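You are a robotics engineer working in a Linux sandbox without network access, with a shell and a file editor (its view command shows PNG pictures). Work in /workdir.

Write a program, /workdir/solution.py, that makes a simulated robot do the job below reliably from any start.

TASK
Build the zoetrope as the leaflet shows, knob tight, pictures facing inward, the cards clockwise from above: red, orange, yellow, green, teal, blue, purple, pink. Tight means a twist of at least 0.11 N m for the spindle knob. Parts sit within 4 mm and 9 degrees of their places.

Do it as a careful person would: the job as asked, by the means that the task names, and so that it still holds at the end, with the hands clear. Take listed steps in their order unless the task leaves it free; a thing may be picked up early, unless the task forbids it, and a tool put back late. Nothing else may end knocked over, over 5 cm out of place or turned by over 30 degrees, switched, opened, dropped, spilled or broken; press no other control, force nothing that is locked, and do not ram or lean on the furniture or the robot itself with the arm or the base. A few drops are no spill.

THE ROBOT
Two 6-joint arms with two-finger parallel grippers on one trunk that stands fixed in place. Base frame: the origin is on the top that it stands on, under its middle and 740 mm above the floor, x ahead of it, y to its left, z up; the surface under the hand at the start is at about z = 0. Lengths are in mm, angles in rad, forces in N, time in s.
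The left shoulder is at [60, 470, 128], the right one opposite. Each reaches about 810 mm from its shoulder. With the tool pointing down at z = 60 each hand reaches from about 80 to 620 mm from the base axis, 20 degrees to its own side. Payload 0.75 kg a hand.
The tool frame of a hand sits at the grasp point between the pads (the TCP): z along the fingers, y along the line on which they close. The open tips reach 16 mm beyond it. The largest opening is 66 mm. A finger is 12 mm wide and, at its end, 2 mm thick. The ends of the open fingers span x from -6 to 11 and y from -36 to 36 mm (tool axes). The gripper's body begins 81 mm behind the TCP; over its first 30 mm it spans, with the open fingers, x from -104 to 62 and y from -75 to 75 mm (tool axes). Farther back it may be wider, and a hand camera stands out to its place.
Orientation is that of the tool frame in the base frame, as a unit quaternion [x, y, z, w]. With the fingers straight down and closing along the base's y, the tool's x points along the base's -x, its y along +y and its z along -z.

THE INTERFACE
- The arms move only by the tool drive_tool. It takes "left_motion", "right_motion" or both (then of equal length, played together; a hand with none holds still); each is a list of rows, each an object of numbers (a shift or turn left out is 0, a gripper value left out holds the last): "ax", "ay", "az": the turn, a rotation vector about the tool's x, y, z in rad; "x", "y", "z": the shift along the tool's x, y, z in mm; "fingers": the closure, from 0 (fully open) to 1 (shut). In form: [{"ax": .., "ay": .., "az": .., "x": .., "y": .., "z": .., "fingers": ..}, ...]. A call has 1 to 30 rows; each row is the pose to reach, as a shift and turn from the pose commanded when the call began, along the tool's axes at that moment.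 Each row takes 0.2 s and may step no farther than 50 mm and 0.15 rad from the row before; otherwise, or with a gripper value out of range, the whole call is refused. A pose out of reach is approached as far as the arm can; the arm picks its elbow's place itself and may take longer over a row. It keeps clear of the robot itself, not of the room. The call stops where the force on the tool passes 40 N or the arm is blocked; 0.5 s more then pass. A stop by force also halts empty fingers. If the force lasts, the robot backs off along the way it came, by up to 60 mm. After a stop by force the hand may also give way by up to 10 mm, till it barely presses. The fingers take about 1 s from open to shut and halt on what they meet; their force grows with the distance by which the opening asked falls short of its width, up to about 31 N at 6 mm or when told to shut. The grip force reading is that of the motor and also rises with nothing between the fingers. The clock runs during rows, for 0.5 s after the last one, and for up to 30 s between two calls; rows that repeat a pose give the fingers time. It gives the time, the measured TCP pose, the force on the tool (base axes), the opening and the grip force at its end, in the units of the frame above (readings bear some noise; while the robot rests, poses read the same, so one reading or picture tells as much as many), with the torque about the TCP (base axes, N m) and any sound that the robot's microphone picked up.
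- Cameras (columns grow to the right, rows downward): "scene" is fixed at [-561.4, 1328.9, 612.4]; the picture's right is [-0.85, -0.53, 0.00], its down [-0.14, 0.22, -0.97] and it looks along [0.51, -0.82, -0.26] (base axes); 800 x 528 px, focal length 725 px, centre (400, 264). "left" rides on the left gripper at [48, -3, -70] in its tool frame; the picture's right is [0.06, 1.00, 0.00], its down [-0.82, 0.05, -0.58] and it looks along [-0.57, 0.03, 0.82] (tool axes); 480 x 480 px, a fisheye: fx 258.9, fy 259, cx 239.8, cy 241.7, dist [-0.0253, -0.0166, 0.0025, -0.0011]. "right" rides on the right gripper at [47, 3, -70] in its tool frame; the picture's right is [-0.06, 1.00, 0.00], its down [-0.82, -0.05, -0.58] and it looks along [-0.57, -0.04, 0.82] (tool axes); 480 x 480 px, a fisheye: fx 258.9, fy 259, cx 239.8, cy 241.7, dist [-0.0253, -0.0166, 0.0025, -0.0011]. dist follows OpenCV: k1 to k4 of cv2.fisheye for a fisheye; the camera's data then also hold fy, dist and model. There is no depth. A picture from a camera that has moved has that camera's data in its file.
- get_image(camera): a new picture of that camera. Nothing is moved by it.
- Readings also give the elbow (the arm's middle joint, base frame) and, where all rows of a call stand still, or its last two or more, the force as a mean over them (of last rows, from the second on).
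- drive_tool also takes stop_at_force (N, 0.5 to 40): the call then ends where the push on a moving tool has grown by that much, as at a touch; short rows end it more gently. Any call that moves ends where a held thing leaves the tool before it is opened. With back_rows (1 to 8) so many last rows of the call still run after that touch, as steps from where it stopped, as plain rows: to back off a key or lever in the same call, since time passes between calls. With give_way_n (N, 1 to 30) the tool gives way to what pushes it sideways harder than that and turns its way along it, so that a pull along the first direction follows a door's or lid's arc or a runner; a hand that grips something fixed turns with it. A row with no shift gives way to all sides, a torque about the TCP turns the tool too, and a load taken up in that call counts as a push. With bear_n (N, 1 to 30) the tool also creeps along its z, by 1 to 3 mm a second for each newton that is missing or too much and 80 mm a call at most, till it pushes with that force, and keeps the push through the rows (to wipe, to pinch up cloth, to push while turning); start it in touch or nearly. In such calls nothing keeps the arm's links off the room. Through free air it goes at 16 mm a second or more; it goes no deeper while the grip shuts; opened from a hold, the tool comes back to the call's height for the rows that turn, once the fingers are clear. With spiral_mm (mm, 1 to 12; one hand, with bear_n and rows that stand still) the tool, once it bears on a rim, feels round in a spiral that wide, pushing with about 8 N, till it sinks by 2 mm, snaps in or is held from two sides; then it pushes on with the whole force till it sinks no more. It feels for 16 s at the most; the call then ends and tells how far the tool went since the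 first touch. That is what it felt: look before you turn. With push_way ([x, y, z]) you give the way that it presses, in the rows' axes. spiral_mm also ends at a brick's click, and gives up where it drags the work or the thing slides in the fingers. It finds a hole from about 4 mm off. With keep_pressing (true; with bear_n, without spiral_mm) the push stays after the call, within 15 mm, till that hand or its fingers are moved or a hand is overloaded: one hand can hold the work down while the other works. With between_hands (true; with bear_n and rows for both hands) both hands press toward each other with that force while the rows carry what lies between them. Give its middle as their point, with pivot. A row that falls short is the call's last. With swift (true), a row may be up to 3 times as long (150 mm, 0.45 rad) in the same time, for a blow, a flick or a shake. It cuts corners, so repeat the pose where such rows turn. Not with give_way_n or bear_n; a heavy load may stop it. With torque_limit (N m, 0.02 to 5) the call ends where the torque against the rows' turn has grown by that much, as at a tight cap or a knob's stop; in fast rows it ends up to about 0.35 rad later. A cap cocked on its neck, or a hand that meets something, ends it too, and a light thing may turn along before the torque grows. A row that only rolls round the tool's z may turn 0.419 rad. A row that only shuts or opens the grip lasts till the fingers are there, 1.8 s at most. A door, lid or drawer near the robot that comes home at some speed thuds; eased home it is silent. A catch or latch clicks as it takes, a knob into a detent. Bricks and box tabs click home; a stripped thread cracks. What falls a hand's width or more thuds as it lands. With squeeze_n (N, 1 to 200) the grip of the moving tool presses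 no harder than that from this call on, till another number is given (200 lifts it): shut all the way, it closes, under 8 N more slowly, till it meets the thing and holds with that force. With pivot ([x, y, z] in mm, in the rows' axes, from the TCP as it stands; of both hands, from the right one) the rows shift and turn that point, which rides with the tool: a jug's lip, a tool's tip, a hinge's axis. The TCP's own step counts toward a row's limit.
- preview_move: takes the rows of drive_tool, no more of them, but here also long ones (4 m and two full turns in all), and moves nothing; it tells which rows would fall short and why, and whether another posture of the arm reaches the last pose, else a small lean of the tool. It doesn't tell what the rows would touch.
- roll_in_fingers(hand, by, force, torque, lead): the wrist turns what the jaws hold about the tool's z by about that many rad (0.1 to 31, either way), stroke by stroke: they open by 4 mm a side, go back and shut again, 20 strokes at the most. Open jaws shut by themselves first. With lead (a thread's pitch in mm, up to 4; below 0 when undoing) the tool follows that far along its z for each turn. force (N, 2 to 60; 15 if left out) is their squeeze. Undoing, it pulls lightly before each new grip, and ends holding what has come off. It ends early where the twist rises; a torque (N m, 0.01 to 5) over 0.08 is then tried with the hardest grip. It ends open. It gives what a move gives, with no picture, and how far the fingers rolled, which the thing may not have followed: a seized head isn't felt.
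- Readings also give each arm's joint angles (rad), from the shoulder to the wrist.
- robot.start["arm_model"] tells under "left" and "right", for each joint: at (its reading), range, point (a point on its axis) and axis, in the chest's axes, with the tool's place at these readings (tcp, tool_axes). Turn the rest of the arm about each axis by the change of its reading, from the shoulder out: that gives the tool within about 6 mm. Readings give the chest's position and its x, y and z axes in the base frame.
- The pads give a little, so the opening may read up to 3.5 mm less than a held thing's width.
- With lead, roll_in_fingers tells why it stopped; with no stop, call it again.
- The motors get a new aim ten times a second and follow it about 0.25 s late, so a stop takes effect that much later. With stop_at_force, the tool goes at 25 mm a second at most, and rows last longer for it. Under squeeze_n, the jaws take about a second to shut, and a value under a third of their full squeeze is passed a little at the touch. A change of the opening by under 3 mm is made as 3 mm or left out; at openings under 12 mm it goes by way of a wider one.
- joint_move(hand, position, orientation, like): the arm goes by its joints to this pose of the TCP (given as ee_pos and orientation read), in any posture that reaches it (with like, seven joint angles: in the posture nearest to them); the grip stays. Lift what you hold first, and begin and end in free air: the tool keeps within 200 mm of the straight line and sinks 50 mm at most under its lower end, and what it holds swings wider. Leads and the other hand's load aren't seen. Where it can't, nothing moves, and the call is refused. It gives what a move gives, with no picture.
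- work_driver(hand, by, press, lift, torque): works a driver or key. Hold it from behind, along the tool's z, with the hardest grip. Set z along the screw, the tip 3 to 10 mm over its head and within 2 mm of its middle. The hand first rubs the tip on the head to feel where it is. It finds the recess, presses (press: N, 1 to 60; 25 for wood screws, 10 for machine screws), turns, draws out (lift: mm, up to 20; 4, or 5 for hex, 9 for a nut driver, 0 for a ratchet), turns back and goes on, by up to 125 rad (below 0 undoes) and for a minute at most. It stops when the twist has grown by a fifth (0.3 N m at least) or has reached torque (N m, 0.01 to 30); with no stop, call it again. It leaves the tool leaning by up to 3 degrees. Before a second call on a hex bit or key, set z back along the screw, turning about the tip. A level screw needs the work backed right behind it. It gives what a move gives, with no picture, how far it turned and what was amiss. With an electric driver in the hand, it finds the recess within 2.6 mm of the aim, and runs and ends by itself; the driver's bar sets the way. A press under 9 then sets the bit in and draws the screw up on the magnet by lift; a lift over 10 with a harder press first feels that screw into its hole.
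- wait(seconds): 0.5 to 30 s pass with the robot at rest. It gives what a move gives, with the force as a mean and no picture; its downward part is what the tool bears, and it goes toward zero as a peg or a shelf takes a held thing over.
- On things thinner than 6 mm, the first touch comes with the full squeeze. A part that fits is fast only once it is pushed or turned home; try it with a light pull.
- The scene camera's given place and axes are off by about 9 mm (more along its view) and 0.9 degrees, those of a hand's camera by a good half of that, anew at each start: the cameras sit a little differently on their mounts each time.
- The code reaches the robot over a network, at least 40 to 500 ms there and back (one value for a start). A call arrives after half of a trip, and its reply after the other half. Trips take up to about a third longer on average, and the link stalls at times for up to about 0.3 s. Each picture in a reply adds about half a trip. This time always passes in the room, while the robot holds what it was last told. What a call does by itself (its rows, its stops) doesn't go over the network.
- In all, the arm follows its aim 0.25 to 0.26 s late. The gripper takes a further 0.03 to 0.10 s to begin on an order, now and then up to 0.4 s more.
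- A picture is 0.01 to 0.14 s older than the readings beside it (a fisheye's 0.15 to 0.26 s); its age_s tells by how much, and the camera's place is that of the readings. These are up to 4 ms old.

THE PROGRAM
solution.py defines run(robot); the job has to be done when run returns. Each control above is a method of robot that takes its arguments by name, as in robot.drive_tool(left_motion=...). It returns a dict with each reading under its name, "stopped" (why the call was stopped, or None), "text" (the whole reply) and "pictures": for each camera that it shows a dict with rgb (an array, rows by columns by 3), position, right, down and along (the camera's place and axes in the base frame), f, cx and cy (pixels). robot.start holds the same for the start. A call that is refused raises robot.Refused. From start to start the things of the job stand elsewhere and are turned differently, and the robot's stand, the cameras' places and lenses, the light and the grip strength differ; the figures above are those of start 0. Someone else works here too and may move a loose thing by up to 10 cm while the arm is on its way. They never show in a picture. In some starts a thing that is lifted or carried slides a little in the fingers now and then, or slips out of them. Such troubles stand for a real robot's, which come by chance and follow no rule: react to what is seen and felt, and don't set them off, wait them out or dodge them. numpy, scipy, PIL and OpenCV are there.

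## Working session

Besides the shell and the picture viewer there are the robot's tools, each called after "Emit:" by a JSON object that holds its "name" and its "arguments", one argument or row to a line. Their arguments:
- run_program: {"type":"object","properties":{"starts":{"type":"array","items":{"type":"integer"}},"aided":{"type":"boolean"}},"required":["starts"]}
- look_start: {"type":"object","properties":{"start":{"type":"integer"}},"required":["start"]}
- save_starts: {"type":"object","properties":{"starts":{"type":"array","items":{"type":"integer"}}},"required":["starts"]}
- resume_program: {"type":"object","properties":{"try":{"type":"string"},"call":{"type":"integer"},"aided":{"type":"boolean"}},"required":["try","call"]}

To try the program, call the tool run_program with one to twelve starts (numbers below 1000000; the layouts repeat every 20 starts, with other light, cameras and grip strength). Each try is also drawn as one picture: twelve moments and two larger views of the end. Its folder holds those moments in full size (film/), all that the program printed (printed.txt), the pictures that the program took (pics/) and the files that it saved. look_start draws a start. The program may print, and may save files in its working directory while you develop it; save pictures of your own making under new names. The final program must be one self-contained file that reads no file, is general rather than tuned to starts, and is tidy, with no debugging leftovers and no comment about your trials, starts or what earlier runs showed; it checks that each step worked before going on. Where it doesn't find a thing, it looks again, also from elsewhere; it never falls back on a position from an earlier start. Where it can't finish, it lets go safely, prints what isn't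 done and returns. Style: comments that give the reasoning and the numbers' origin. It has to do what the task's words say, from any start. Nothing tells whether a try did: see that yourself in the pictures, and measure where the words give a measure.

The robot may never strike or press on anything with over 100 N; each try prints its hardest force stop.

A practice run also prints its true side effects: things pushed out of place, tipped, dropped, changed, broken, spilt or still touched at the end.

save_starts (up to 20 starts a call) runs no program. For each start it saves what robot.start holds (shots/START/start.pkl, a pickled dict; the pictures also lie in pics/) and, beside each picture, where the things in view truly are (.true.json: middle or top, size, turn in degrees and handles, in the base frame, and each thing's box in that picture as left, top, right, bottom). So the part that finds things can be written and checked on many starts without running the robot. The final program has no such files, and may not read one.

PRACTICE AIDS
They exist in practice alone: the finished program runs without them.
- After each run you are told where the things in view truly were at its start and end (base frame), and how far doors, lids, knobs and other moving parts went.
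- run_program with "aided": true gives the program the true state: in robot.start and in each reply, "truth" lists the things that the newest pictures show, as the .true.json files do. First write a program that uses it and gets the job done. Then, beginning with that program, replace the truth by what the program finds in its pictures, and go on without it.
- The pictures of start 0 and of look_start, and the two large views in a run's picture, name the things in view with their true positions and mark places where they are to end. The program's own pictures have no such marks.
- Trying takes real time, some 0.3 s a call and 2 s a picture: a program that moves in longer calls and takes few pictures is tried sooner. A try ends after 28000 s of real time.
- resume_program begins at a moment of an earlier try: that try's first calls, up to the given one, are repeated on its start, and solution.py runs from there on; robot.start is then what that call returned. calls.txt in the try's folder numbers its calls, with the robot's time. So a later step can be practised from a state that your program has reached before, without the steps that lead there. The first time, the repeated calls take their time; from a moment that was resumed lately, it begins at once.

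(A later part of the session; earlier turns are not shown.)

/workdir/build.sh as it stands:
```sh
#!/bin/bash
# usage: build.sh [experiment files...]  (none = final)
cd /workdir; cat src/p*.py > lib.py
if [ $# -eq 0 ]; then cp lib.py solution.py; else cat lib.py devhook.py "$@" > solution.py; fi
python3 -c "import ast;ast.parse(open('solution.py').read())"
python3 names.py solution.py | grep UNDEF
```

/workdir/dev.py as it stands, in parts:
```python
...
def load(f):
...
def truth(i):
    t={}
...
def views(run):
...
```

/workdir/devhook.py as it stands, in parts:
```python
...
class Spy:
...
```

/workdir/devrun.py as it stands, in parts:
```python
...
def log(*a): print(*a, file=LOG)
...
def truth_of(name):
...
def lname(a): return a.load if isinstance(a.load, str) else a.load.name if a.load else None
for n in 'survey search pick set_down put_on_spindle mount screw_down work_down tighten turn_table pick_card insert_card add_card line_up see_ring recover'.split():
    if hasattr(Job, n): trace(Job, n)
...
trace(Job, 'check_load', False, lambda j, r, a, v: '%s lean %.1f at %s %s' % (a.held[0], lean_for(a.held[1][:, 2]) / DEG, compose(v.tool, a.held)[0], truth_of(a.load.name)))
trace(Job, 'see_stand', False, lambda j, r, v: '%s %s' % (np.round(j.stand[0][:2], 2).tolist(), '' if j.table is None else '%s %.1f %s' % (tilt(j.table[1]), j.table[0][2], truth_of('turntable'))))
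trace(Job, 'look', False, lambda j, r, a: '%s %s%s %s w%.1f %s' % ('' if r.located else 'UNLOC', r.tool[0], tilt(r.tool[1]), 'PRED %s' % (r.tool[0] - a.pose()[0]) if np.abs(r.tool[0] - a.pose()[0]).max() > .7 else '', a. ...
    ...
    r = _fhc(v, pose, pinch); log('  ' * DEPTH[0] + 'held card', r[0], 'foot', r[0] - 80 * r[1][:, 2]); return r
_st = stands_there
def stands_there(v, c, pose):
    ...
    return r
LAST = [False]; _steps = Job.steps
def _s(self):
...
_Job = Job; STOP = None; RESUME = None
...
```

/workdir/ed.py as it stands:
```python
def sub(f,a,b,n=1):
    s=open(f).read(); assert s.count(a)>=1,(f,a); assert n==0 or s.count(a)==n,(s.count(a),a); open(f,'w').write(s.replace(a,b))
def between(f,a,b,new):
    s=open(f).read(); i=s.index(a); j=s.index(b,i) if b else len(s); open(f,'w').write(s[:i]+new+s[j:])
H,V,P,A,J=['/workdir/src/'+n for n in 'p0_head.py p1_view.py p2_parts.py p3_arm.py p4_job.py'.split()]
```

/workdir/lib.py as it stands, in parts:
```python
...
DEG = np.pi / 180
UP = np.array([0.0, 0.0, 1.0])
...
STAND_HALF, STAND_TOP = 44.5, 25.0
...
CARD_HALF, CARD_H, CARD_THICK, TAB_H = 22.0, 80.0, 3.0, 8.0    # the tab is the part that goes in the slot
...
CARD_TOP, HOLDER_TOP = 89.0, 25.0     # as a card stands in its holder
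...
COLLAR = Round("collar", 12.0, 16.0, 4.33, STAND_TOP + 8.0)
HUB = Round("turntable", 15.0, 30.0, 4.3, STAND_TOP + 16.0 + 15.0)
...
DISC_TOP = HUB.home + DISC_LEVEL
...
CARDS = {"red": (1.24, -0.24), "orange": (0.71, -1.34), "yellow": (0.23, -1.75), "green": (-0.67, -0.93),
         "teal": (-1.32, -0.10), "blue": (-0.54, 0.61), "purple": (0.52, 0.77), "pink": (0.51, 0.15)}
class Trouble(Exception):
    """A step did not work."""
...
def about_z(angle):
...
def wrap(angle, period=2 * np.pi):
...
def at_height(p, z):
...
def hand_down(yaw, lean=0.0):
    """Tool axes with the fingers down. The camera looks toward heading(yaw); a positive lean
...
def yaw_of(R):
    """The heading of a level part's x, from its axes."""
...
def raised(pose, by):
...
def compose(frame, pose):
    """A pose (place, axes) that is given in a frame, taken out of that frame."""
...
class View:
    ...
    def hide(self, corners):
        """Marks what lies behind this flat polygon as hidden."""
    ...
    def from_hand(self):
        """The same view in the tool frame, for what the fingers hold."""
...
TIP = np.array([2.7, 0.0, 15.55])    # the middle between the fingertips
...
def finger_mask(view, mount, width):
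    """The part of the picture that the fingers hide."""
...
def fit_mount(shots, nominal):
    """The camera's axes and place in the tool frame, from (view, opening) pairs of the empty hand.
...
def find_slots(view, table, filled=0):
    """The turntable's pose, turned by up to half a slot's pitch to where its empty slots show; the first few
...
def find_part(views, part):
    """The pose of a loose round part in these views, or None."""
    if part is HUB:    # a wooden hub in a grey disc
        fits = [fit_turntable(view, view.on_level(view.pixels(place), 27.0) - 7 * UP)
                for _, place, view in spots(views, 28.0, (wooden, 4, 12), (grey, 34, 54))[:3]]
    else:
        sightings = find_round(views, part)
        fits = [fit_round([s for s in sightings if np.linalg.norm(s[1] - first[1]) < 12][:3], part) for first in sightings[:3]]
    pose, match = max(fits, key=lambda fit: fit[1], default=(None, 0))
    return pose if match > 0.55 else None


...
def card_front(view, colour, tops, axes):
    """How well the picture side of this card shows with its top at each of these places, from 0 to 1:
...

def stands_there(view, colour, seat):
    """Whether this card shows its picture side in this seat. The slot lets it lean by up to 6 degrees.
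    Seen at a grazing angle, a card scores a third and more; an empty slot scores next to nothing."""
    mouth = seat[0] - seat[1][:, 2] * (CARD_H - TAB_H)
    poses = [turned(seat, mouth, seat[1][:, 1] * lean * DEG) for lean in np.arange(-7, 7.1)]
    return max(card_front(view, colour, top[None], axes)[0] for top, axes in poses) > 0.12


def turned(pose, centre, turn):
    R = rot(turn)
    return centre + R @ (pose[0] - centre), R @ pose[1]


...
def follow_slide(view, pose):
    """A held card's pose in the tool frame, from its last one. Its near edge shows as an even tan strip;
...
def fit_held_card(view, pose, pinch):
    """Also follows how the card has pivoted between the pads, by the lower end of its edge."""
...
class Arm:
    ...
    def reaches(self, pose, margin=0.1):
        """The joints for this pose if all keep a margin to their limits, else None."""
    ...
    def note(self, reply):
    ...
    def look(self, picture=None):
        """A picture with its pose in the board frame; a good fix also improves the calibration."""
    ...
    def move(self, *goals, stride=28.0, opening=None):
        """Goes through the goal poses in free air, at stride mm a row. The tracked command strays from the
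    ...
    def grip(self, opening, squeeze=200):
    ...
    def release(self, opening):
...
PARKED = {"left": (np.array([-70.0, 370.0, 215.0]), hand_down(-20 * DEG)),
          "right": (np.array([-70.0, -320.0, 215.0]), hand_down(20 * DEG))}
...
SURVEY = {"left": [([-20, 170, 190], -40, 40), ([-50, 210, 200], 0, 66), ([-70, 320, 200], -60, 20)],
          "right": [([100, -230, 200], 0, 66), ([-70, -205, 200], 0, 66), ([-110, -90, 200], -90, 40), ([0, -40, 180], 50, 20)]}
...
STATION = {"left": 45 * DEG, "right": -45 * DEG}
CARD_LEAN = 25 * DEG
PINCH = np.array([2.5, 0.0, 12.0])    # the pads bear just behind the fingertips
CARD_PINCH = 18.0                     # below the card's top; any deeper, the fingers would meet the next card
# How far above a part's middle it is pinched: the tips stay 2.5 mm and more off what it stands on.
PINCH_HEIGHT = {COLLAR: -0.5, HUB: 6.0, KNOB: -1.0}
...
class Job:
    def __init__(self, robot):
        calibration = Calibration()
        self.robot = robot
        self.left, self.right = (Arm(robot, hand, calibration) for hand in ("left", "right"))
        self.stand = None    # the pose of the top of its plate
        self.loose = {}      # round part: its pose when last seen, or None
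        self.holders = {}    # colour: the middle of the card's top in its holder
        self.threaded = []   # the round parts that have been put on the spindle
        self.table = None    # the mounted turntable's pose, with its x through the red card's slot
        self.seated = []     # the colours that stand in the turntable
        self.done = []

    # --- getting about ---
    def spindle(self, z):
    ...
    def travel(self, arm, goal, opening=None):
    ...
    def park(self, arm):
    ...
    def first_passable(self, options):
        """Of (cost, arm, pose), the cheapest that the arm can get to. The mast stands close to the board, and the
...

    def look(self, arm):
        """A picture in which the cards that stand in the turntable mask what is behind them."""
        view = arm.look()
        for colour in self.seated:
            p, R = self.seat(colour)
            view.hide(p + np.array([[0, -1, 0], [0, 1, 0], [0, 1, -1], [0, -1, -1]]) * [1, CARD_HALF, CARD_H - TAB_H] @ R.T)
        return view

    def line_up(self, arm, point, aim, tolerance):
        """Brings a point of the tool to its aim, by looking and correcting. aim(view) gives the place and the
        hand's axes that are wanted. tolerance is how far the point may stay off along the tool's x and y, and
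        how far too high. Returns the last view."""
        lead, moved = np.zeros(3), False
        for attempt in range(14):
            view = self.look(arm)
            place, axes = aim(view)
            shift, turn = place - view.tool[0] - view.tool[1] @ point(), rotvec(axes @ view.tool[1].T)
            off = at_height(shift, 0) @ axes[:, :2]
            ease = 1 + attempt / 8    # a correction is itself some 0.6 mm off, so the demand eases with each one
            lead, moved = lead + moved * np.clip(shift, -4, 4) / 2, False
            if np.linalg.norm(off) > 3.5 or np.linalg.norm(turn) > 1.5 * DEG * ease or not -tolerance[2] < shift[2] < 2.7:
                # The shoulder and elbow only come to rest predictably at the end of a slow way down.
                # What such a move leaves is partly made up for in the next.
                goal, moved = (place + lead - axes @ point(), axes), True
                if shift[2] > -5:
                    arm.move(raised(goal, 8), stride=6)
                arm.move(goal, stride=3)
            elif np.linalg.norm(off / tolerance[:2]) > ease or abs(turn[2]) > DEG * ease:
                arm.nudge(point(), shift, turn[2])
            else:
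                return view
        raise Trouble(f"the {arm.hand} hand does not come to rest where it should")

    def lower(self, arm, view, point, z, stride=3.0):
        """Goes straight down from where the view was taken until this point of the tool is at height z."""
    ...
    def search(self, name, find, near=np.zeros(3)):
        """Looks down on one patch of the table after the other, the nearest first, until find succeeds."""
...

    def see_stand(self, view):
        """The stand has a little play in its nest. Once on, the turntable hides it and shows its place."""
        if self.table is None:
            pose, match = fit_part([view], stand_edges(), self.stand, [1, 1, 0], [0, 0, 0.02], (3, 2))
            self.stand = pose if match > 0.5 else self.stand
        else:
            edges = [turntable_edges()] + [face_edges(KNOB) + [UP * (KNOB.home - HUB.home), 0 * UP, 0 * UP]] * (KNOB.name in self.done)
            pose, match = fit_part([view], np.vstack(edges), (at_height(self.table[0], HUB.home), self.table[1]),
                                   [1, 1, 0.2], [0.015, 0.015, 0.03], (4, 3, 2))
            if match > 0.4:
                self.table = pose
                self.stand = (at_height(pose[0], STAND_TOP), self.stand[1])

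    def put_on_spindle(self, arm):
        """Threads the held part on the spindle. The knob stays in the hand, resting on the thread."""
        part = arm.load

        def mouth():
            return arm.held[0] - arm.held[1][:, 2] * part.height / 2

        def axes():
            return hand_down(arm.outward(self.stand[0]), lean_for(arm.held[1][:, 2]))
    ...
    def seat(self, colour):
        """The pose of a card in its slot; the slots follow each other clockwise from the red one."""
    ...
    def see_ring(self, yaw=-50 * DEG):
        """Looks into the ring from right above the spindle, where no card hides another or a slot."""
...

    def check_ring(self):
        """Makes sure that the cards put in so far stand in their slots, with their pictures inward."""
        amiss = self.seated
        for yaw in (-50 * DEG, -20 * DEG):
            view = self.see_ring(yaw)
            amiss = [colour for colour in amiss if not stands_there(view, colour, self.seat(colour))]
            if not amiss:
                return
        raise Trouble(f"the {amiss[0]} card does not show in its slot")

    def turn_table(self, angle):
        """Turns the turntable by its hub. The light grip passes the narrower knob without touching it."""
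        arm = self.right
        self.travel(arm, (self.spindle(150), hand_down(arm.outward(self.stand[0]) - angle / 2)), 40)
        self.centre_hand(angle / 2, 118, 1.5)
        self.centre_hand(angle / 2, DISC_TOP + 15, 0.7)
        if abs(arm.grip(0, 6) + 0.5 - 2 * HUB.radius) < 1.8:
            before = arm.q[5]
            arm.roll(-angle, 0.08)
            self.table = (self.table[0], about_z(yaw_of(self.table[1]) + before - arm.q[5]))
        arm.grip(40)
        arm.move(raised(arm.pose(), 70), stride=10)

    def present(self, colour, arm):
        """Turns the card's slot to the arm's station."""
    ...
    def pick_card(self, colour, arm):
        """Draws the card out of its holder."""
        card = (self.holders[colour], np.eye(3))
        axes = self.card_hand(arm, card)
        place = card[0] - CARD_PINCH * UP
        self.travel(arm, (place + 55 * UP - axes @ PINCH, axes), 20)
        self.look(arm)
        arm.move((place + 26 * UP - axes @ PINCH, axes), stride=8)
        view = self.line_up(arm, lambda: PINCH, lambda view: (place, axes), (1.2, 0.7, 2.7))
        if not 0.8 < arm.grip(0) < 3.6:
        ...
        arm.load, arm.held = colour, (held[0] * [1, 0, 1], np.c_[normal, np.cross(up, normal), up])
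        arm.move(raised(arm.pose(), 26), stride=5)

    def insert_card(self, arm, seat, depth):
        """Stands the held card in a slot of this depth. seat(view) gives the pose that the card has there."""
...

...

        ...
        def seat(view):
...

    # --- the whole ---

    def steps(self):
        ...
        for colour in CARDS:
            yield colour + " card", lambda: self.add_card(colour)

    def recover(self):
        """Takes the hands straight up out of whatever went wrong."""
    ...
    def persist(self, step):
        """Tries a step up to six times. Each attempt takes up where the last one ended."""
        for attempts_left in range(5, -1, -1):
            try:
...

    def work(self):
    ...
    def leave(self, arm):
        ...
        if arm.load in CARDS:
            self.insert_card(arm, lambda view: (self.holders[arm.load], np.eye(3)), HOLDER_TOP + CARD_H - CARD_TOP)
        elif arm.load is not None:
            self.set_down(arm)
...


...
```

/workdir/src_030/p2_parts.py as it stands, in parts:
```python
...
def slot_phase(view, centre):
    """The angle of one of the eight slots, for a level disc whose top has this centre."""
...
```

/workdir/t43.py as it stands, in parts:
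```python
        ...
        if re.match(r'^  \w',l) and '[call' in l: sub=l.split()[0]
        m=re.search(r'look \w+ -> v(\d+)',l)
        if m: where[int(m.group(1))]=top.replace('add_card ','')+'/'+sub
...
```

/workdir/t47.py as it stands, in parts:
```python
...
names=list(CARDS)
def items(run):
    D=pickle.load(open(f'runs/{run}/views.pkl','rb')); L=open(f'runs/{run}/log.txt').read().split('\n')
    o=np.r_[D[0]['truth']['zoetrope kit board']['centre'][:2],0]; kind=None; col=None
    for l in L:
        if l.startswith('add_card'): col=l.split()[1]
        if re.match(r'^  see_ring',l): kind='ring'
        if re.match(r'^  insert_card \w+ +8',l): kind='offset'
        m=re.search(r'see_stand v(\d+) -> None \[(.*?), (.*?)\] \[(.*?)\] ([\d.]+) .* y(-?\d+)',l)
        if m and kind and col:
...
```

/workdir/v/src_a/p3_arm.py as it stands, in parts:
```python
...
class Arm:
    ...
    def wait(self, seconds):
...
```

View /workdir/v/a.png

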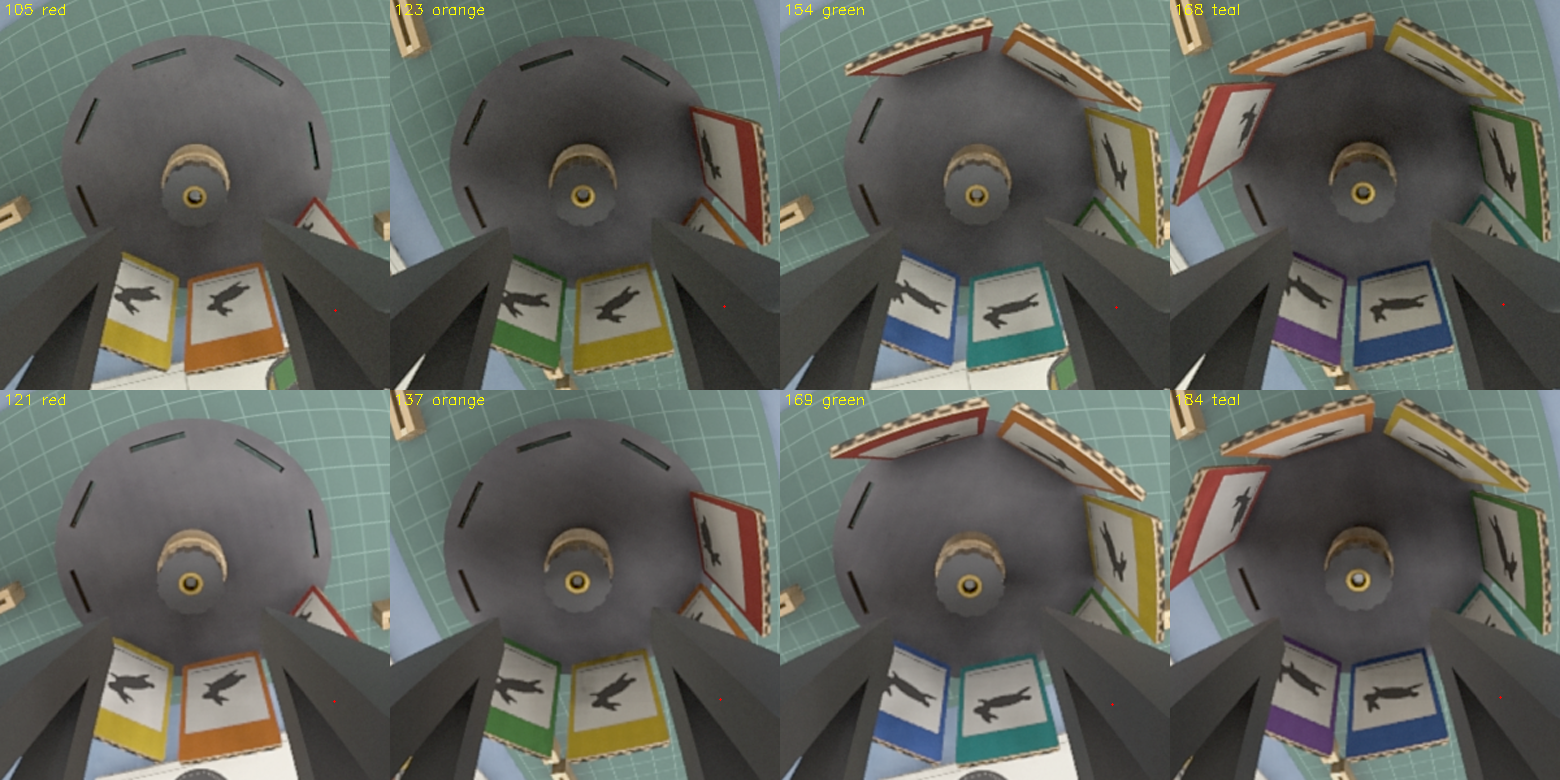

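```bash
cd /workdir && R="$(cd runs; ls -d 030_* 029_*)"; python3 t49.py $R > v/o.txt; cat v/o.txt; python3 - <<'E'
import pickle,numpy as np
r=pickle.load(open('/workdir/t49.pkl','rb'))
for t in np.unique(r[:,0]):
    x=r[r[:,0]==t]; print(t,len(x),np.round([x[:,1].min(),np.median(x[:,1]),x[:,1].max(),x[:,2].min()],2))
E
```

```text
029_start12 130 red true 0.0 est -0.4 score 0.09 at 44 seen 0.2
029_start12 184 orange true 0.0 est -8.0 score 0.00 at 125 seen 0.0
029_start12 201 orange true -0.0 est -7.0 score 0.00 at 89 seen 0.0
029_start12 226 green true -0.0 est 0.0 score 0.00 at 45 seen 0.0
029_start12 276 teal true 0.0 est -7.5 score 0.00 at 130 seen 0.0
029_start14 118 red true -0.0 est -2.0 score 0.05 at 44 seen 0.0
029_start14 134 orange true -0.0 est -8.0 score 0.00 at 132 seen 0.0
029_start14 148 orange true -0.0 est -3.0 score 0.00 at 90 seen 0.0
029_start14 163 green true -0.0 est 1.0 score 0.09 at 45 seen 0.0
029_start14 168 teal true -5.0 est -6.7 score 0.18 at 135 seen 1.0
029_start14 178 teal true -5.0 est -6.6 score 0.17 at 135 seen 1.0
029_start14 179 teal true -5.0 est -5.5 score 0.09 at 135 seen 0.0
029_start18 102 red true 0.0 est -4.1 score 0.00 at 44 seen 0.0
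029_start18 124 orange true 0.0 est -7.5 score 0.00 at 135 seen 0.0
029_start18 141 orange true 0.0 est -6.8 score 0.00 at 91 seen 0.0
029_start18 157 red true -5.0 est -5.1 score 0.01 at -179 seen 1.0
029_start18 157 green true 0.0 est -7.5 score 0.00 at 46 seen 0.0
029_start18 173 teal true -0.0 est -4.9 score 0.00 at 135 seen 0.0
029_start9 119 red true -0.0 est 0.0 score 0.00 at 45 seen 0.0
030_start11 111 red true -5.0 est -5.5 score 0.19 at 44 seen 0.0
030_start11 129 orange true -0.0 est 1.8 score 0.09 at 133 seen 0.0
030_start11 143 orange true 0.0 est -0.1 score 0.19 at 91 seen 0.2
030_start11 161 red true -5.0 est -0.8 score 0.01 at 180 seen 1.0
030_start11 161 green true 0.0 est -1.1 score 0.19 at 45 seen 0.2
030_start11 174 orange true -0.0 est -0.6 score 0.07 at -90 seen 1.0
030_start11 174 yellow true -0.0 est -0.2 score 0.10 at -135 seen 1.0
030_start11 174 teal true 0.0 est 1.7 score 0.09 at 135 seen 0.2
030_start12 108 red true 0.0 est -7.7 score 0.00 at 44 seen 0.0
030_start12 125 orange true 5.0 est -5.8 score 0.00 at 134 seen 0.0
030_start12 139 orange true 5.0 est -7.5 score 0.00 at 89 seen 0.0
030_start12 152 orange true -4.0 est -4.8 score 0.06 at 135 seen 1.0
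030_start12 152 green true 0.0 est 0.1 score 0.09 at 45 seen 0.0
030_start12 165 orange true -5.0 est -2.0 score 0.01 at -91 seen 1.0
030_start12 165 yellow true -0.0 est -0.3 score 0.19 at -136 seen 1.0
030_start12 165 teal true -0.0 est -6.3 score 0.00 at 134 seen 0.0
030_start15 112 red true 0.0 est -1.3 score 0.17 at 44 seen 0.2
030_start15 128 orange true 0.0 est -1.0 score 0.08 at 133 seen 0.0
030_start15 147 orange true 0.0 est 1.7 score 0.09 at 91 seen 0.2
030_start15 161 green true 0.0 est 2.4 score 0.07 at 44 seen 0.0
030_start15 176 orange true -5.0 est -2.9 score 0.01 at -89 seen 1.0
030_start15 176 teal true 0.0 est 0.7 score 0.09 at 136 seen 0.2
030_start16 115 red true 1.0 est -0.4 score 0.19 at 45 seen 0.2
030_start16 133 orange true -0.0 est -0.0 score 0.17 at 134 seen 0.2
030_start16 147 orange true -0.0 est -1.8 score 0.19 at 90 seen 0.0
030_start16 165 green true -0.0 est -0.6 score 0.20 at 44 seen 0.2
030_start16 183 teal true -0.0 est -0.1 score 0.19 at 137 seen 0.2
030_start17 115 red true 0.0 est -5.6 score 0.00 at 45 seen 0.0
030_start17 128 orange true 0.0 est -6.4 score 0.00 at 136 seen 0.0
030_start17 141 orange true 0.0 est -4.0 score 0.01 at 89 seen 0.0
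030_start17 155 red true 0.0 est -0.6 score 0.17 at 179 seen 1.0
030_start17 155 green true -0.0 est -3.0 score 0.01 at 44 seen 0.0
030_start17 170 orange true -0.0 est -0.4 score 0.13 at -90 seen 1.0
030_start17 170 teal true 0.0 est -3.1 score 0.01 at 135 seen 0.0
030_start9 106 red true -0.0 est -8.0 score 0.00 at 43 seen 0.0
030_start9 132 orange true 0.0 est -5.2 score 0.00 at 131 seen 0.0
030_start9 148 orange true 0.0 est -8.0 score 0.00 at 90 seen 0.0
030_start9 168 green true -0.0 est -8.0 score 0.00 at 45 seen 0.0
030_start9 182 teal true 0.0 est -8.0 score 0.00 at 136 seen 0.0
-180 100 err med -0.5 p5 -1.0 p95 0.2 score p5 0.36 med 0.77 seen 1.00
-135 45 err med -0.3 p5 -0.8 p95 0.1 score p5 0.35 med 0.76 seen 1.00
-90 45 err med -0.0 p5 -0.6 p95 0.5 score p5 0.08 med 0.79 seen 0.95
-45 112 err med -0.1 p5 -0.6 p95 0.2 score p5 0.37 med 0.81 seen 0.83
0 132 err med -0.1 p5 -0.8 p95 0.2 score p5 0.48 med 0.75 seen 0.78
45 158 err med -0.2 p5 -1.5 p95 0.2 score p5 0.01 med 0.80 seen 0.81
90 127 err med -0.3 p5 -1.7 p95 0.2 score p5 0.12 med 0.74 seen 0.93
135 127 err med -0.6 p5 -6.4 p95 0.1 score p5 0.00 med 0.72 seen 0.86
-5.0 36 [-6.7  -5.55 -0.82  0.01]
-4.0 12 [-5.79 -4.67 -3.97  0.06]
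-3.0 11 [-3.84 -3.27 -2.7   0.36]
-2.0 2 [-2.9  -2.81 -2.73  0.75]
-1.0 3 [-2.41  0.4   0.71  0.49]
0.0 765 [-8.   -0.24  2.45  0.  ]
1.0 4 [-0.42  0.22  0.39  0.19]
3.0 1 [2.94 2.94 2.94 0.9 ]
4.0 2 [4.26 4.43 4.6  0.6 ]
5.0 10 [-7.5   5.17  5.41  0.  ]
```

```bash
cd /workdir && sed -i "s/if re.match(r'^  see_ring',l): kind='ring'/if re.match(r'^  see_ring',l) and '[call' in l: kind='ring'/" t47.py && R="$(cd runs; ls -d 030_* 029_* 028_start1[2349] 026_start0 026_start6 026_start10)"; python3 t49.py $R > v/o.txt; cat v/o.txt; python3 - <<'E'
import pickle,numpy as np
r=pickle.load(open('/workdir/t49.pkl','rb'))
for t in np.unique(r[:,0]):
    x=r[r[:,0]==t]; print(t,len(x),np.round([x[:,1].min(),np.median(x[:,1]),x[:,1].max(),x[:,2].min()],2))
E
```

```text
028_start13 159 teal true -5.0 est -6.4 score 0.17 at 135 seen 1.0
028_start13 167 teal true -5.0 est -6.1 score 0.19 at 135 seen 1.0
028_start13 174 teal true -5.0 est -5.8 score 0.19 at 90 seen 1.0
029_start14 168 teal true -5.0 est -6.7 score 0.18 at 135 seen 1.0
029_start14 178 teal true -5.0 est -6.6 score 0.17 at 135 seen 1.0
-180 129 err med -0.6 p5 -1.1 p95 -0.3 score p5 0.52 med 0.78 seen 1.00
-135 64 err med -0.2 p5 -0.8 p95 0.2 score p5 0.58 med 0.80 seen 0.99
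-90 64 err med -0.0 p5 -0.6 p95 0.3 score p5 0.53 med 0.86 seen 0.96
-45 114 err med -0.1 p5 -0.6 p95 0.1 score p5 0.61 med 0.88 seen 1.00
0 164 err med -0.1 p5 -0.6 p95 0.2 score p5 0.45 med 0.65 seen 0.72
45 179 err med -0.1 p5 -0.7 p95 0.1 score p5 0.64 med 0.86 seen 1.00
90 161 err med -0.4 p5 -0.9 p95 0.0 score p5 0.48 med 0.73 seen 1.00
135 161 err med -0.6 p5 -1.2 p95 -0.2 score p5 0.47 med 0.75 seen 1.00
-5.0 45 [-6.7  -5.85 -5.29  0.17]
-4.0 14 [-5.79 -4.83 -3.88  0.47]
-3.0 9 [-4.11 -3.7  -2.97  0.42]
-2.0 2 [-2.9  -2.81 -2.73  0.75]
-1.0 2 [-2.41 -0.85  0.71  0.49]
-0.0 951 [-1.38 -0.27  0.45  0.39]
1.0 2 [0.38 0.39 0.39 0.68]
3.0 1 [2.94 2.94 2.94 0.9 ]
4.0 1 [4.6  4.6  4.6  0.93]
5.0 9 [4.9  5.13 5.41 0.38]
```

```bash
cd /workdir && cat > t50.py <<'E'
import sys; args=sys.argv[1:]; sys.argv=['',1]
from t47 import *
rows=[]
for run in args:
    D=pickle.load(open(f'runs/{run}/views.pkl','rb')); L=open(f'runs/{run}/log.txt').read().split('\n'); o=np.r_[D[0]['truth']['zoetrope kit board']['centre'][:2],0]
    on=False
    for l in L:
        if l.startswith('add_card'): col=l.split()[1]
        m=re.match(r'^  insert_card (\w+) +8',l)
        if m: on=True; hand=m.group(1); ids=[]; tabs=[]; foot=None
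        if not on: continue
        m=re.search(r'look \w+ -> v(\d+)',l)
        if m: ids.append(int(m.group(1)))
        m=re.search(r'see_stand v(\d+) -> None \[(.*?), (.*?)\] \[(.*?)\] ([\d.]+) .* y(-?\d+)',l)
        if m: tabs.append((np.array([float(m.group(2)),float(m.group(3))]),[float(x) for x in m.group(4).split()],int(m.group(6))))
        m=re.search(r'held card .* foot \[(.*?)\]',l)
        if m: foot=np.array([float(x) for x in m.group(1).split()])
        if l.startswith('  see_ring') or 'TROUBLE' in l:
            on=False
            if len(ids)<3: continue
            a,b=D[ids[-2]]['tool'],D[ids[-1]]['tool']; yaw=(tabs[-2][1][2]-45*names.index(col))*DEG; R=about_z(yaw); s=1 if hand=='right' else -1
            d=(b[0]+b[1]@foot-a[0]-a[1]@foot)@R; f=(a[0]+a[1]@foot-np.r_[tabs[-2][0],48.8])@R-[62.05,0,0]
            miss='TROUBLE' in l; rows.append((miss,s,f[0],s*f[1],f[2],d[0],s*d[1],d[2],s*(tabs[-1][2]-tabs[-2][2]),len(ids)))
            if miss: print(run,col,hand,np.array(rows[-1][2:]))
rows=np.array(rows)
print('          r    t    z |  dr   dt   dz  dyaw looks')
for s in (1,-1):
    r=rows[(rows[:,0]==0)&(rows[:,1]==s)]; print('ok',s,len(r),r[:,2:].mean(0),r[:,2:].std(0),r[:,2:].min(0),r[:,2:].max(0))
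E
python3 t50.py $(cd runs; ls -d 030_* 029_start1[48] 028_start1[349] 026_start0 026_start6 026_start10)
```

```text
026_start6 green left [ 0.3 -0.5  5.3 -0.6  2.9 -7.8  0.   4. ]
030_start11 pink right [-0.4  0.6  5.3 -0.7  5.2 -7.5  4.   4. ]
030_start12 pink right [-0.1 -1.9  3.9  0.1  3.7 -6.3  3.   8. ]
030_start17 red left [-0.6 -0.9  6.7 -0.2  4.7 -8.7  4.  11. ]
030_start9 green left [-0.1  1.1  4.4 -0.1  2.1 -9.6  3.   7. ]
          r    t    z |  dr   dt   dz  dyaw looks
ok 1 70 [ -0.    0.1   4.   -0.2   0.6 -12.8  -0.2   5. ] [0.3 0.6 1.2 0.3 0.6 1.3 0.8 1.2] [ -0.7  -0.9   1.3  -0.9  -1.4 -15.6  -2.    4. ] [ 0.6  1.3  6.6  0.5  2.  -7.9  1.   8. ]
ok -1 42 [ -0.    0.1   5.1  -0.2   0.3 -12.8   8.6   5.4] [ 0.3  0.6  4.1  0.3  0.8  1.5 54.9  1.7] [ -0.8  -1.1   1.1  -1.   -1.9 -16.1  -2.    4. ] [  0.5   1.4  27.7   0.6   1.9  -9.  360.   11. ]
```

```bash
cd /workdir && python3 - <<'E'
from ed import *
between(P,"def stands_there(view, colour, seat):","def turned(",'''def card_lean(view, colour, seat):
    """How far this card leans outward in this seat, or None if it does not show its picture side there.
    Even at a grazing angle a card scores a sixth; the colours behind an empty slot score under 0.04."""
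    mouth, leans = seat[0] - seat[1][:, 2] * (CARD_H - TAB_H), np.arange(-8, 8.1, 0.5) * DEG
    poses = [turned(seat, mouth, seat[1][:, 1] * lean) for lean in leans]
    scores = np.array([card_front(view, colour, top[None], axes)[0] for top, axes in poses])
    return np.average(leans, weights=np.maximum(scores - 0.7 * scores.max(), 0)) if scores.max() > 0.08 else None


''')
sub(J,'''# How far above a part's middle it is pinched''','''# Where a card is aimed, across its slot and along it, by the number of misses: after two, the aim itself may be
# off. The slot takes a card from 0.7 mm across and 2 mm along.
CARD_AIMS = [(0, 0), (0, 0), (0.6, 0), (0, 1.3), (0, -1.3), (-0.6, 0)]
# How far above a part's middle it is pinched''')
sub(J,'''        self.seated = []     # the colours that stand in the turntable
''','''        self.seated = []     # the colours that stand in the turntable
        self.misses = 0      # how often the card in hand has missed its slot
''')
between(J,'''    def look(self, arm):''','''    def line_up(''','''    def look(self, arm):
        """A picture in which the cards in the turntable and in the hand mask what is behind them."""
        view = arm.look()
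        cards = [self.seat(colour) for colour in self.seated]
        if arm.load in CARDS:
            p, R = compose(view.tool, arm.held)
            cards += [(p + side * CARD_THICK / 2 * R[:, 0], R) for side in (1, -1)]
        for p, R in cards:
            view.hide(p + np.array([[0, -1, 0], [0, 1, 0], [0, 1, -1], [0, -1, -1]]) * [1, CARD_HALF, CARD_H - TAB_H] @ R.T)
        return view

''')
sub(J,'''    def see_stand(self, view):
        """The stand has a little play in its nest. Once on, the turntable hides it and shows its place."""
''','''    def see_stand(self, view, turn=0.0):
        """The stand has a little play in its nest. Once on, the turntable hides it and shows its place.
        turn is how far the turntable's heading may be off; with the slots out of sight it has to be 0."""
''')
sub(J,"[1, 1, 0.2], [0.015, 0.015, 0.03], (4, 3, 2))","[1, 1, 0.2], [0.015, 0.015, turn], (4, 3, 2))")
sub(J,'''    def put_on_spindle(self, arm):''','''    def see_slots(self, view):
        """Finds the turntable's heading anew. It turns freely: a card that misses drags it by some degrees."""
        if len(self.seated) == len(CARDS):
            return self.see_stand(view)
        self.table = find_slots(view, self.table, len(self.seated))
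        self.see_stand(view, 0.03)

    def put_on_spindle(self, arm):''')
sub(J,'''        if part is HUB:
            self.table = (self.spindle(HUB.home), about_z(slot_phase(view, self.spindle(DISC_TOP))))
        self.see_stand(view)
''','''        if part is COLLAR:
            return self.see_stand(view)
        self.table = (self.spindle(HUB.home), np.eye(3))
        self.see_slots(view)
''')
sub(J,'''        view = self.look(arm)
        self.see_stand(view)
        view.hidden = finger_mask(view, arm.mount, arm.width)
''','''        view = self.look(arm)
        self.see_slots(view)
        view.hidden = finger_mask(view, arm.mount, arm.width)
''')
between(J,'''    def check_ring(self):''','''    def turn_table(''','''    def check_ring(self):
        """Makes sure that the cards put in so far stand in their slots, with their pictures inward.
        Returns how far each one leans."""
        leans = dict.fromkeys(self.seated)
        for yaw in (-50 * DEG, -20 * DEG):
            view = self.see_ring(yaw)
            leans = {colour: card_lean(view, colour, self.seat(colour)) if lean is None else lean for colour, lean in leans.items()}
            amiss = [colour for colour, lean in leans.items() if lean is None]
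            if not amiss:
                return leans
        raise Trouble(f"the {amiss[0]} card does not show in its slot")

''')
sub(J,'''        arm.move(raised(arm.pose(), 26), stride=5)
''','''        self.misses = 0
        arm.move(raised(arm.pose(), 26), stride=5)
''')
between(J,'''    def insert_card(self, arm, seat, depth):''','''    # --- the whole ---''','''    def insert_card(self, arm, back=False):
        """Stands the held card in its slot of the turntable, or else back in its holder."""
        depth = HOLDER_TOP + CARD_H - CARD_TOP if back else TAB_H

        def foot():
            return arm.held[0] - arm.held[1][:, 2] * CARD_H

        def over_slot(height, outside=0.0, along=0.0):
            top, own = (self.holders[arm.load], np.eye(3)) if back else self.seat(arm.load)
            return top + own @ [outside, along, depth - CARD_H] + height * UP, about_z(yaw_of(own)) @ arm.held[1].T

        def hand_at(place, axes):
            return place - axes @ foot(), axes

        def aim(view):
            self.see_stand(view)
            arm.held = follow_slide(view.from_hand(), arm.held)
            return over_slot(4, *CARD_AIMS[self.misses % len(CARD_AIMS)])

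        # The card is measured beside the slot, where nothing wooden lies behind its edge and neither
        # it nor a leaning neighbour hides the slot.
        self.travel(arm, hand_at(*over_slot(30, 28)))
        view = self.look(arm)
        self.see_slots(view)
        arm.held = fit_held_card(view.from_hand(), arm.held, PINCH)
        arm.move(hand_at(*over_slot(27, 14)), hand_at(*over_slot(24, 2)), hand_at(*over_slot(14)), stride=5)
        view = self.line_up(arm, foot, aim, (1.1, 0.45, 5))
        bottom = over_slot(-depth)[0][2]
        self.lower(arm, view, foot(), bottom - 1.5)
        view = self.look(arm)
        aim(view)
        if (view.tool[0] + view.tool[1] @ foot())[2] > bottom + 3:
            self.misses += 1
            raise Trouble(f"the {arm.load} card has missed its slot")
        arm.release(16)
        arm.move(raised(arm.pose(), 35), stride=8)

    def add_card(self, colour):
        arm = self.left if self.holders[colour][1] > self.stand[0][1] else self.right
        if colour not in self.seated:
            if arm.load is None:
                if not self.seated:    # any slot will do for the first card
                    self.see_ring()
                    nearest = STATION[arm.hand] + wrap(yaw_of(self.table[1]) - STATION[arm.hand], np.pi / 4)
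                    self.table = (self.table[0], about_z(nearest))
                self.present(colour, arm)
                self.pick_card(colour, arm)
            self.insert_card(arm)
            self.seated.append(colour)
        self.check_ring()

    def straighten(self, colour):
        """Guides a leaning card upright. The fingertips close round its top without pinching it."""
        top, own = self.seat(colour)
        place, options = top - 9 * UP, []
        for arm in (self.left, self.right):
            for side in (1, -1):
                for lean in (0, CARD_LEAN / 2):
                    axes = hand_down(yaw_of(own) + side * np.pi / 2, lean)
                    pose = (place + 22 * UP - axes @ TIP, axes)
                    q = arm.reaches(raised(pose, 15))
                    if q is not None:    # a bent elbow is the steadiest
                        options.append((abs(q[5]) + 5 * lean - 2 * q[2], arm, pose))
        arm, pose = self.first_passable(options)
        self.travel(arm, pose, 30)
        self.look(arm)
        self.line_up(arm, lambda: TIP, lambda view: (place, pose[1]), (3, 0.6, 2.7))
        arm.grip(CARD_THICK + 1.5)
        arm.grip(20)
        arm.move(raised(arm.pose(), 30), stride=8)

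    def straighten_ring(self):
        """A card stands upright by itself, but once a jolt of the disc has tipped it by 2.4 degrees (half
        its thickness over half its height), it falls against the slot's edge, nearly 4 mm off its place."""
        for _ in range(2):
            leaning = [colour for colour, lean in self.check_ring().items() if abs(lean) > 2 * DEG]
            if not leaning:
                return
            for colour in leaning:
                self.straighten(colour)
        raise Trouble(f"the {leaning[0]} card leans in its slot")

''')
sub(J,'''        view = arm.look()
        cards = [self.seat(colour) for colour in self.seated]
        if arm.load in CARDS:
''','''        view = arm.look()
        cards = [self.seat(colour) for colour in self.seated]
        if arm.load in CARDS:
            if arm.width < 0.8:
                raise Trouble(f"the {arm.load} card has slipped out of the fingers")
''')
sub(J,'''            yield colour + " card", lambda: self.add_card(colour)
''','''            yield colour + " card", lambda: self.add_card(colour)
        yield "straightening the cards", self.straighten_ring
''')
sub(J,'''Tries a step up to six times.''','''Tries a step up to eight times.''')
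sub(J,"for attempts_left in range(5, -1, -1):","for attempts_left in range(7, -1, -1):")
sub(J,'''            self.insert_card(arm, lambda view: (self.holders[arm.load], np.eye(3)), HOLDER_TOP + CARD_H - CARD_TOP)
''','''            self.insert_card(arm, back=True)
''')
D='devrun.py'
between(D,"_st = stands_there","LAST = [False]",'''_st = card_lean
def card_lean(v, c, pose):
    r = _st(v, c, pose)
    if r is None or abs(r) > 2 * DEG: log('  ring', c, None if r is None else round(r / DEG, 1), truth_of(c))
    return r
''')
sub(D,"line_up see_ring recover'","line_up see_ring recover straighten straighten_ring'")
sub(D,"lambda j, r, v: '%s %s' % (np.round(j.stand","lambda j, r, v, *a: '%s %s' % (np.round(j.stand")
E
./build.sh devrun.py; python3 names.py lib.py all | tail -3
cat > e11.py <<'E'
# resume at the end of an unaided try: rebuild the job's state from a fresh calibration and the truth
START = int(os.path.basename(os.getcwd()).split('start')[1].split('_')[0])
_run3 = run
def run(robot):
    real = robot.start
    class Fake: start = pickle.load(open('/workdir/shots/%d/start.pkl' % START, 'rb'))
    j = _Job(Fake); sp = Spy(robot); j.robot = sp; JOB[0] = j
    board = [t for t in json.load(open('/workdir/shots/%d/pics/000_scene.true.json' % START))['things'] if 'board' in t['name']][0]
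    sp.o = np.r_[board['centre'][:2], 0]
    for arm in (j.left, j.right): arm.robot = sp; arm.note(real); arm.last_fix = arm.q
    try:
        for arm in (j.left, j.right):
            taken = []
            for place, yaw, opening in SURVEY[arm.hand][-3:] + [(PARKED[arm.hand][0], 0, 66)]:
                arm.move((np.array(place, float) + [0, 0, 15], hand_down(yaw * DEG)), opening=opening); taken.append((arm.look(), arm.width))
            arm.mount = fit_mount(taken, arm.stated_mount)
        T = {n.replace(' picture card', ''): np.array(t['centre']) - sp.o for n, t in sp.truth.items()}
        c = T['slotted turntable']; j.stand = (at_height(c, STAND_TOP), np.eye(3)); j.table = (c, about_z(np.arctan2(*(T['red'] - c)[1::-1])))
        j.seated = [k for k in CARDS if T[k][2] > 70]; j.holders = {k: T[k] + [0, 0, 40] for k in CARDS}
        j.done = [n for n, _ in _steps(j)][:5 + len(j.seated)]
        for _ in range(3):
            sp.get_image(camera='scene'); log('LEANS', [(k, sp.truth[k + ' picture card']['tilt']) for k in CARDS]); sp.wait(seconds=20)
        j.work(); j.park(j.left); j.park(j.right)
        for _ in range(3):
            sp.get_image(camera='scene'); log('LEANS', [(k, sp.truth[k + ' picture card']['tilt']) for k in CARDS]); sp.wait(seconds=20)
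    except Exception: log(traceback.format_exc()); print(traceback.format_exc()[-600:])
import json
E
./build.sh devrun.py e11.py; python3 -c "
import json;print([t['name'] for t in json.load(open('shots/100/pics/000_scene.true.json'))['things']])"; ls runs | grep -v -E '^[0-9]+_start[0-9]+$' | head -3
```

```text
unused globals ['run']
unused methods []
unknown attrs set()
['bearing collar', 'slotted turntable', 'red picture card', 'orange picture card', 'yellow picture card', 'green picture card', 'teal picture card', 'blue picture card', 'purple picture card', 'pink picture card', 'spindle stand', 'zoetrope kit board', 'zoetrope leaflet']
```

Emit:
{"name": "save_starts", "arguments": {
  "starts": [109,101]
}}

```text
shots/109: start.pkl, pics/000_scene.true.json, pics/000_right.true.json, pics/000_left.true.json
shots/101: start.pkl, pics/000_scene.true.json, pics/000_right.true.json, pics/000_left.true.json
```

Emit:
{"name": "resume_program", "arguments": {
  "try": "031_start100",
  "call": 830,
  "aided": true
}}

```text
start 100: the program ran to its end; ended at 1481 s after 103 calls; force stops 0; side effects: none; picture: runs/034_start100/film.png
truly, at the start (base frame, mm): bearing collar middle [252.0, -110.0, 15.0], turned 69.0 degrees; slotted turntable middle [285.0, 259.0, 22.0], turned 104.0 degrees; red picture card middle [433.0, 161.0, 49.0], turned -90.0 degrees; orange picture card middle [348.0, -199.0, 49.0], turned -90.0 degrees; yellow picture card middle [433.0, -184.0, 49.0], turned -90.0 degrees; green picture card middle [433.0, 91.0, 49.0], turned -90.0 degrees; teal picture card middle [348.0, -284.0, 49.0], turned -90.0 degrees; blue picture card middle [433.0, -324.0, 49.0], turned -90.0 degrees; purple picture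 card middle [433.0, 231.0, 49.0], turned -90.0 degrees; pink picture card middle [433.0, -254.0, 49.0], turned -90.0 degrees; spindle stand middle [358.0, -49.0, 45.0], turned -90.0 degrees; zoetrope kit board middle [348.0, -49.0, 13.0], turned -90.0 degrees; zoetrope leaflet middle [627.0, -104.0, 133.0], turned -84.0 degrees
truly, at the end (base frame, mm): slotted turntable middle [358.0, -48.0, 56.0], turned -39.0 degrees; red picture card middle [364.0, -110.0, 81.0], turned -174.0 degrees; orange picture card middle [319.0, -97.0, 81.0], turned 140.0 degrees; yellow picture card middle [297.0, -55.0, 81.0], turned 95.0 degrees; green picture card middle [310.0, -9.0, 81.0], turned 51.0 degrees; teal picture card middle [352.0, 13.0, 81.0], turned 6.0 degrees; blue picture card middle [397.0, 0.0, 81.0], turned -40.0 degrees; purple picture card middle [420.0, -43.0, 81.0], turned -84.0 degrees; pink picture card middle [406.0, -88.0, 81.0], turned -130.0 degrees; spindle knob middle [358.0, -48.0, 79.0], turned -108.0 degrees; spindle stand middle [358.0, -48.0, 45.0], turned -90.0 degrees; zoetrope kit board middle [348.0, -49.0, 13.0], turned -90.0 degrees
```

```bash
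cd /workdir && cat runs/034_start100/printed.txt; grep -v -E "see_stand|^ *move|passes" runs/034_start100/log.txt | cut -c1-170 | tail -75
```

```text
LEANS [('red', 5), ('orange', 0), ('yellow', 0), ('green', 5), ('teal', 0), ('blue', 0), ('purple', 0), ('pink', 1)]
LEANS [('red', 5), ('orange', 0), ('yellow', 0), ('green', 5), ('teal', 0), ('blue', 0), ('purple', 0), ('pink', 1)]
LEANS [('red', 5), ('orange', 0), ('yellow', 0), ('green', 5), ('teal', 0), ('blue', 0), ('purple', 0), ('pink', 1)]
CHECKPOINT pink call 32 t 1321.5
KNOB T:[10.  1. 79.] y-108 t0
add_card pink [call 32 t 1322]
  pick_card pink right [call 32 t 1322]
    look right -> v8  [  84.4 -211.2  135. ][-0.7 23.8 89.9]  w19.8 
    line_up right   (1.200 0.700 2.700) [call 36 t 1330]
      look right -> v9  [  84.8 -208.2  108.4][ 0.1 24.2 90. ]  w19.8 
      look right -> v10  [  84.4 -208.7   82.8][ 0.1 24.1 89.8]  w19.8 
    line_up -> v10 
    grip 0 -> 1.900 
  insert_card right [call 43 t 1339]
    look right -> v11  [ 73.8 -59.3 154.9][15.5 18.7 49.8]  w1.9 T:[ 76. -56. 121.] y-130 t0
    held card [-5.6  0.  -4. ] foot [26.7  0.  69.2]
    line_up right   (1.100 0.450 5) [call 47 t 1347]
      look right -> v12  [ 56.4 -41.5 136.4][15.1 17.6 50. ]  w1.9 T:[ 58. -40. 102.] y-130 t2
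      look right -> v13  [ 55.7 -41.4 126.9][14.8 17.7 49.7]  w1.9 T:[ 58. -39.  93.] y-130 t1
    line_up -> v13 
    lower right v13 [26.6  0.  69. ] 38.610 -> None 
    look right -> v14  [ 55.9 -41.1 114. ][15.1 17.8 49.7]  w1.9 T:[ 59. -38.  80.] y-130 t1
    grip 16 -> 15.800 
  see_ring -0.873 [call 57 t 1358]
    look right -> v15  [ 31.4 -32.2 178.2][ -7.7   9.3 -50.2]  w66.0 
  see_ring -> v15 
  ring red -5.7 T:[ 16. -58.  81.] y-174 t5
  ring green -5.7 T:[-36.  38.  81.] y51 t5
CHECKPOINT straightening call 60 t 1364.6
KNOB T:[10.  1. 79.] y-108 t0
straighten_ring  [call 60 t 1365]
  see_ring -0.873 [call 60 t 1365]
    look right -> v16  [ 31.5 -30.6 178.8][ -7.7   9.3 -50.2]  w66.0 
  see_ring -> v16 
  ring red -5.7 T:[ 16. -58.  81.] y-174 t5
  ring green -5.6 T:[-36.  38.  81.] y51 t5
  straighten red [call 63 t 1370]
    look right -> v17  [ 18.9 -62.3 144.6][-0.1 -0.5  5.2]  w30.1 
    line_up right   (3 0.600 2.700) [call 67 t 1377]
      look right -> v18  [ 18.8 -62.3 144.4][-0.1 -0.5  5.2]  w30.1 
      look right -> v19  [ 18.2 -62.2 124.1][-0.4 -0.3  5.1]  w30.1 
      look right -> v20  [ 20.6 -61.4 124. ][0.4 0.  5. ]  w30.1 
    line_up -> v20 
    grip 4.500 -> 4.000 
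    grip 20 -> 20.100 
  straighten green [call 78 t 1389]
    look right -> v21  [-35.4  42.4 150.4][ 0.1  0.3 49.6]  w30.1 
    line_up right   (3 0.600 2.700) [call 82 t 1392]
      look right -> v22  [-35.3  42.4 150.4][ 0.1  0.2 49.6]  w30.1 
      look right -> v23  [-34.5  40.9 125.6][ 0.2 -0.4 50. ]  w30.1 
      look right -> v24  [-34.6  42.3 125.9][ 0.2 -0.  50. ]  w30.1 
    line_up -> v24 
    grip 4.500 -> 4.000 
    grip 20 -> 20.100 
  see_ring -0.873 [call 93 t 1405]
    look right -> v25  [ 31.6 -30.7 178.8][ -8.1   9.3 -49.9]  w65.7 
  see_ring -> v25 
LEANS [('red', 0), ('orange', 0), ('yellow', 0), ('green', 0), ('teal', 0), ('blue', 0), ('purple', 0), ('pink', 0)]
LEANS [('red', 0), ('orange', 0), ('yellow', 0), ('green', 0), ('teal', 0), ('blue', 0), ('purple', 0), ('pink', 0)]
LEANS [('red', 0), ('orange', 0), ('yellow', 0), ('green', 0), ('teal', 0), ('blue', 0), ('purple', 0), ('pink', 0)]
```

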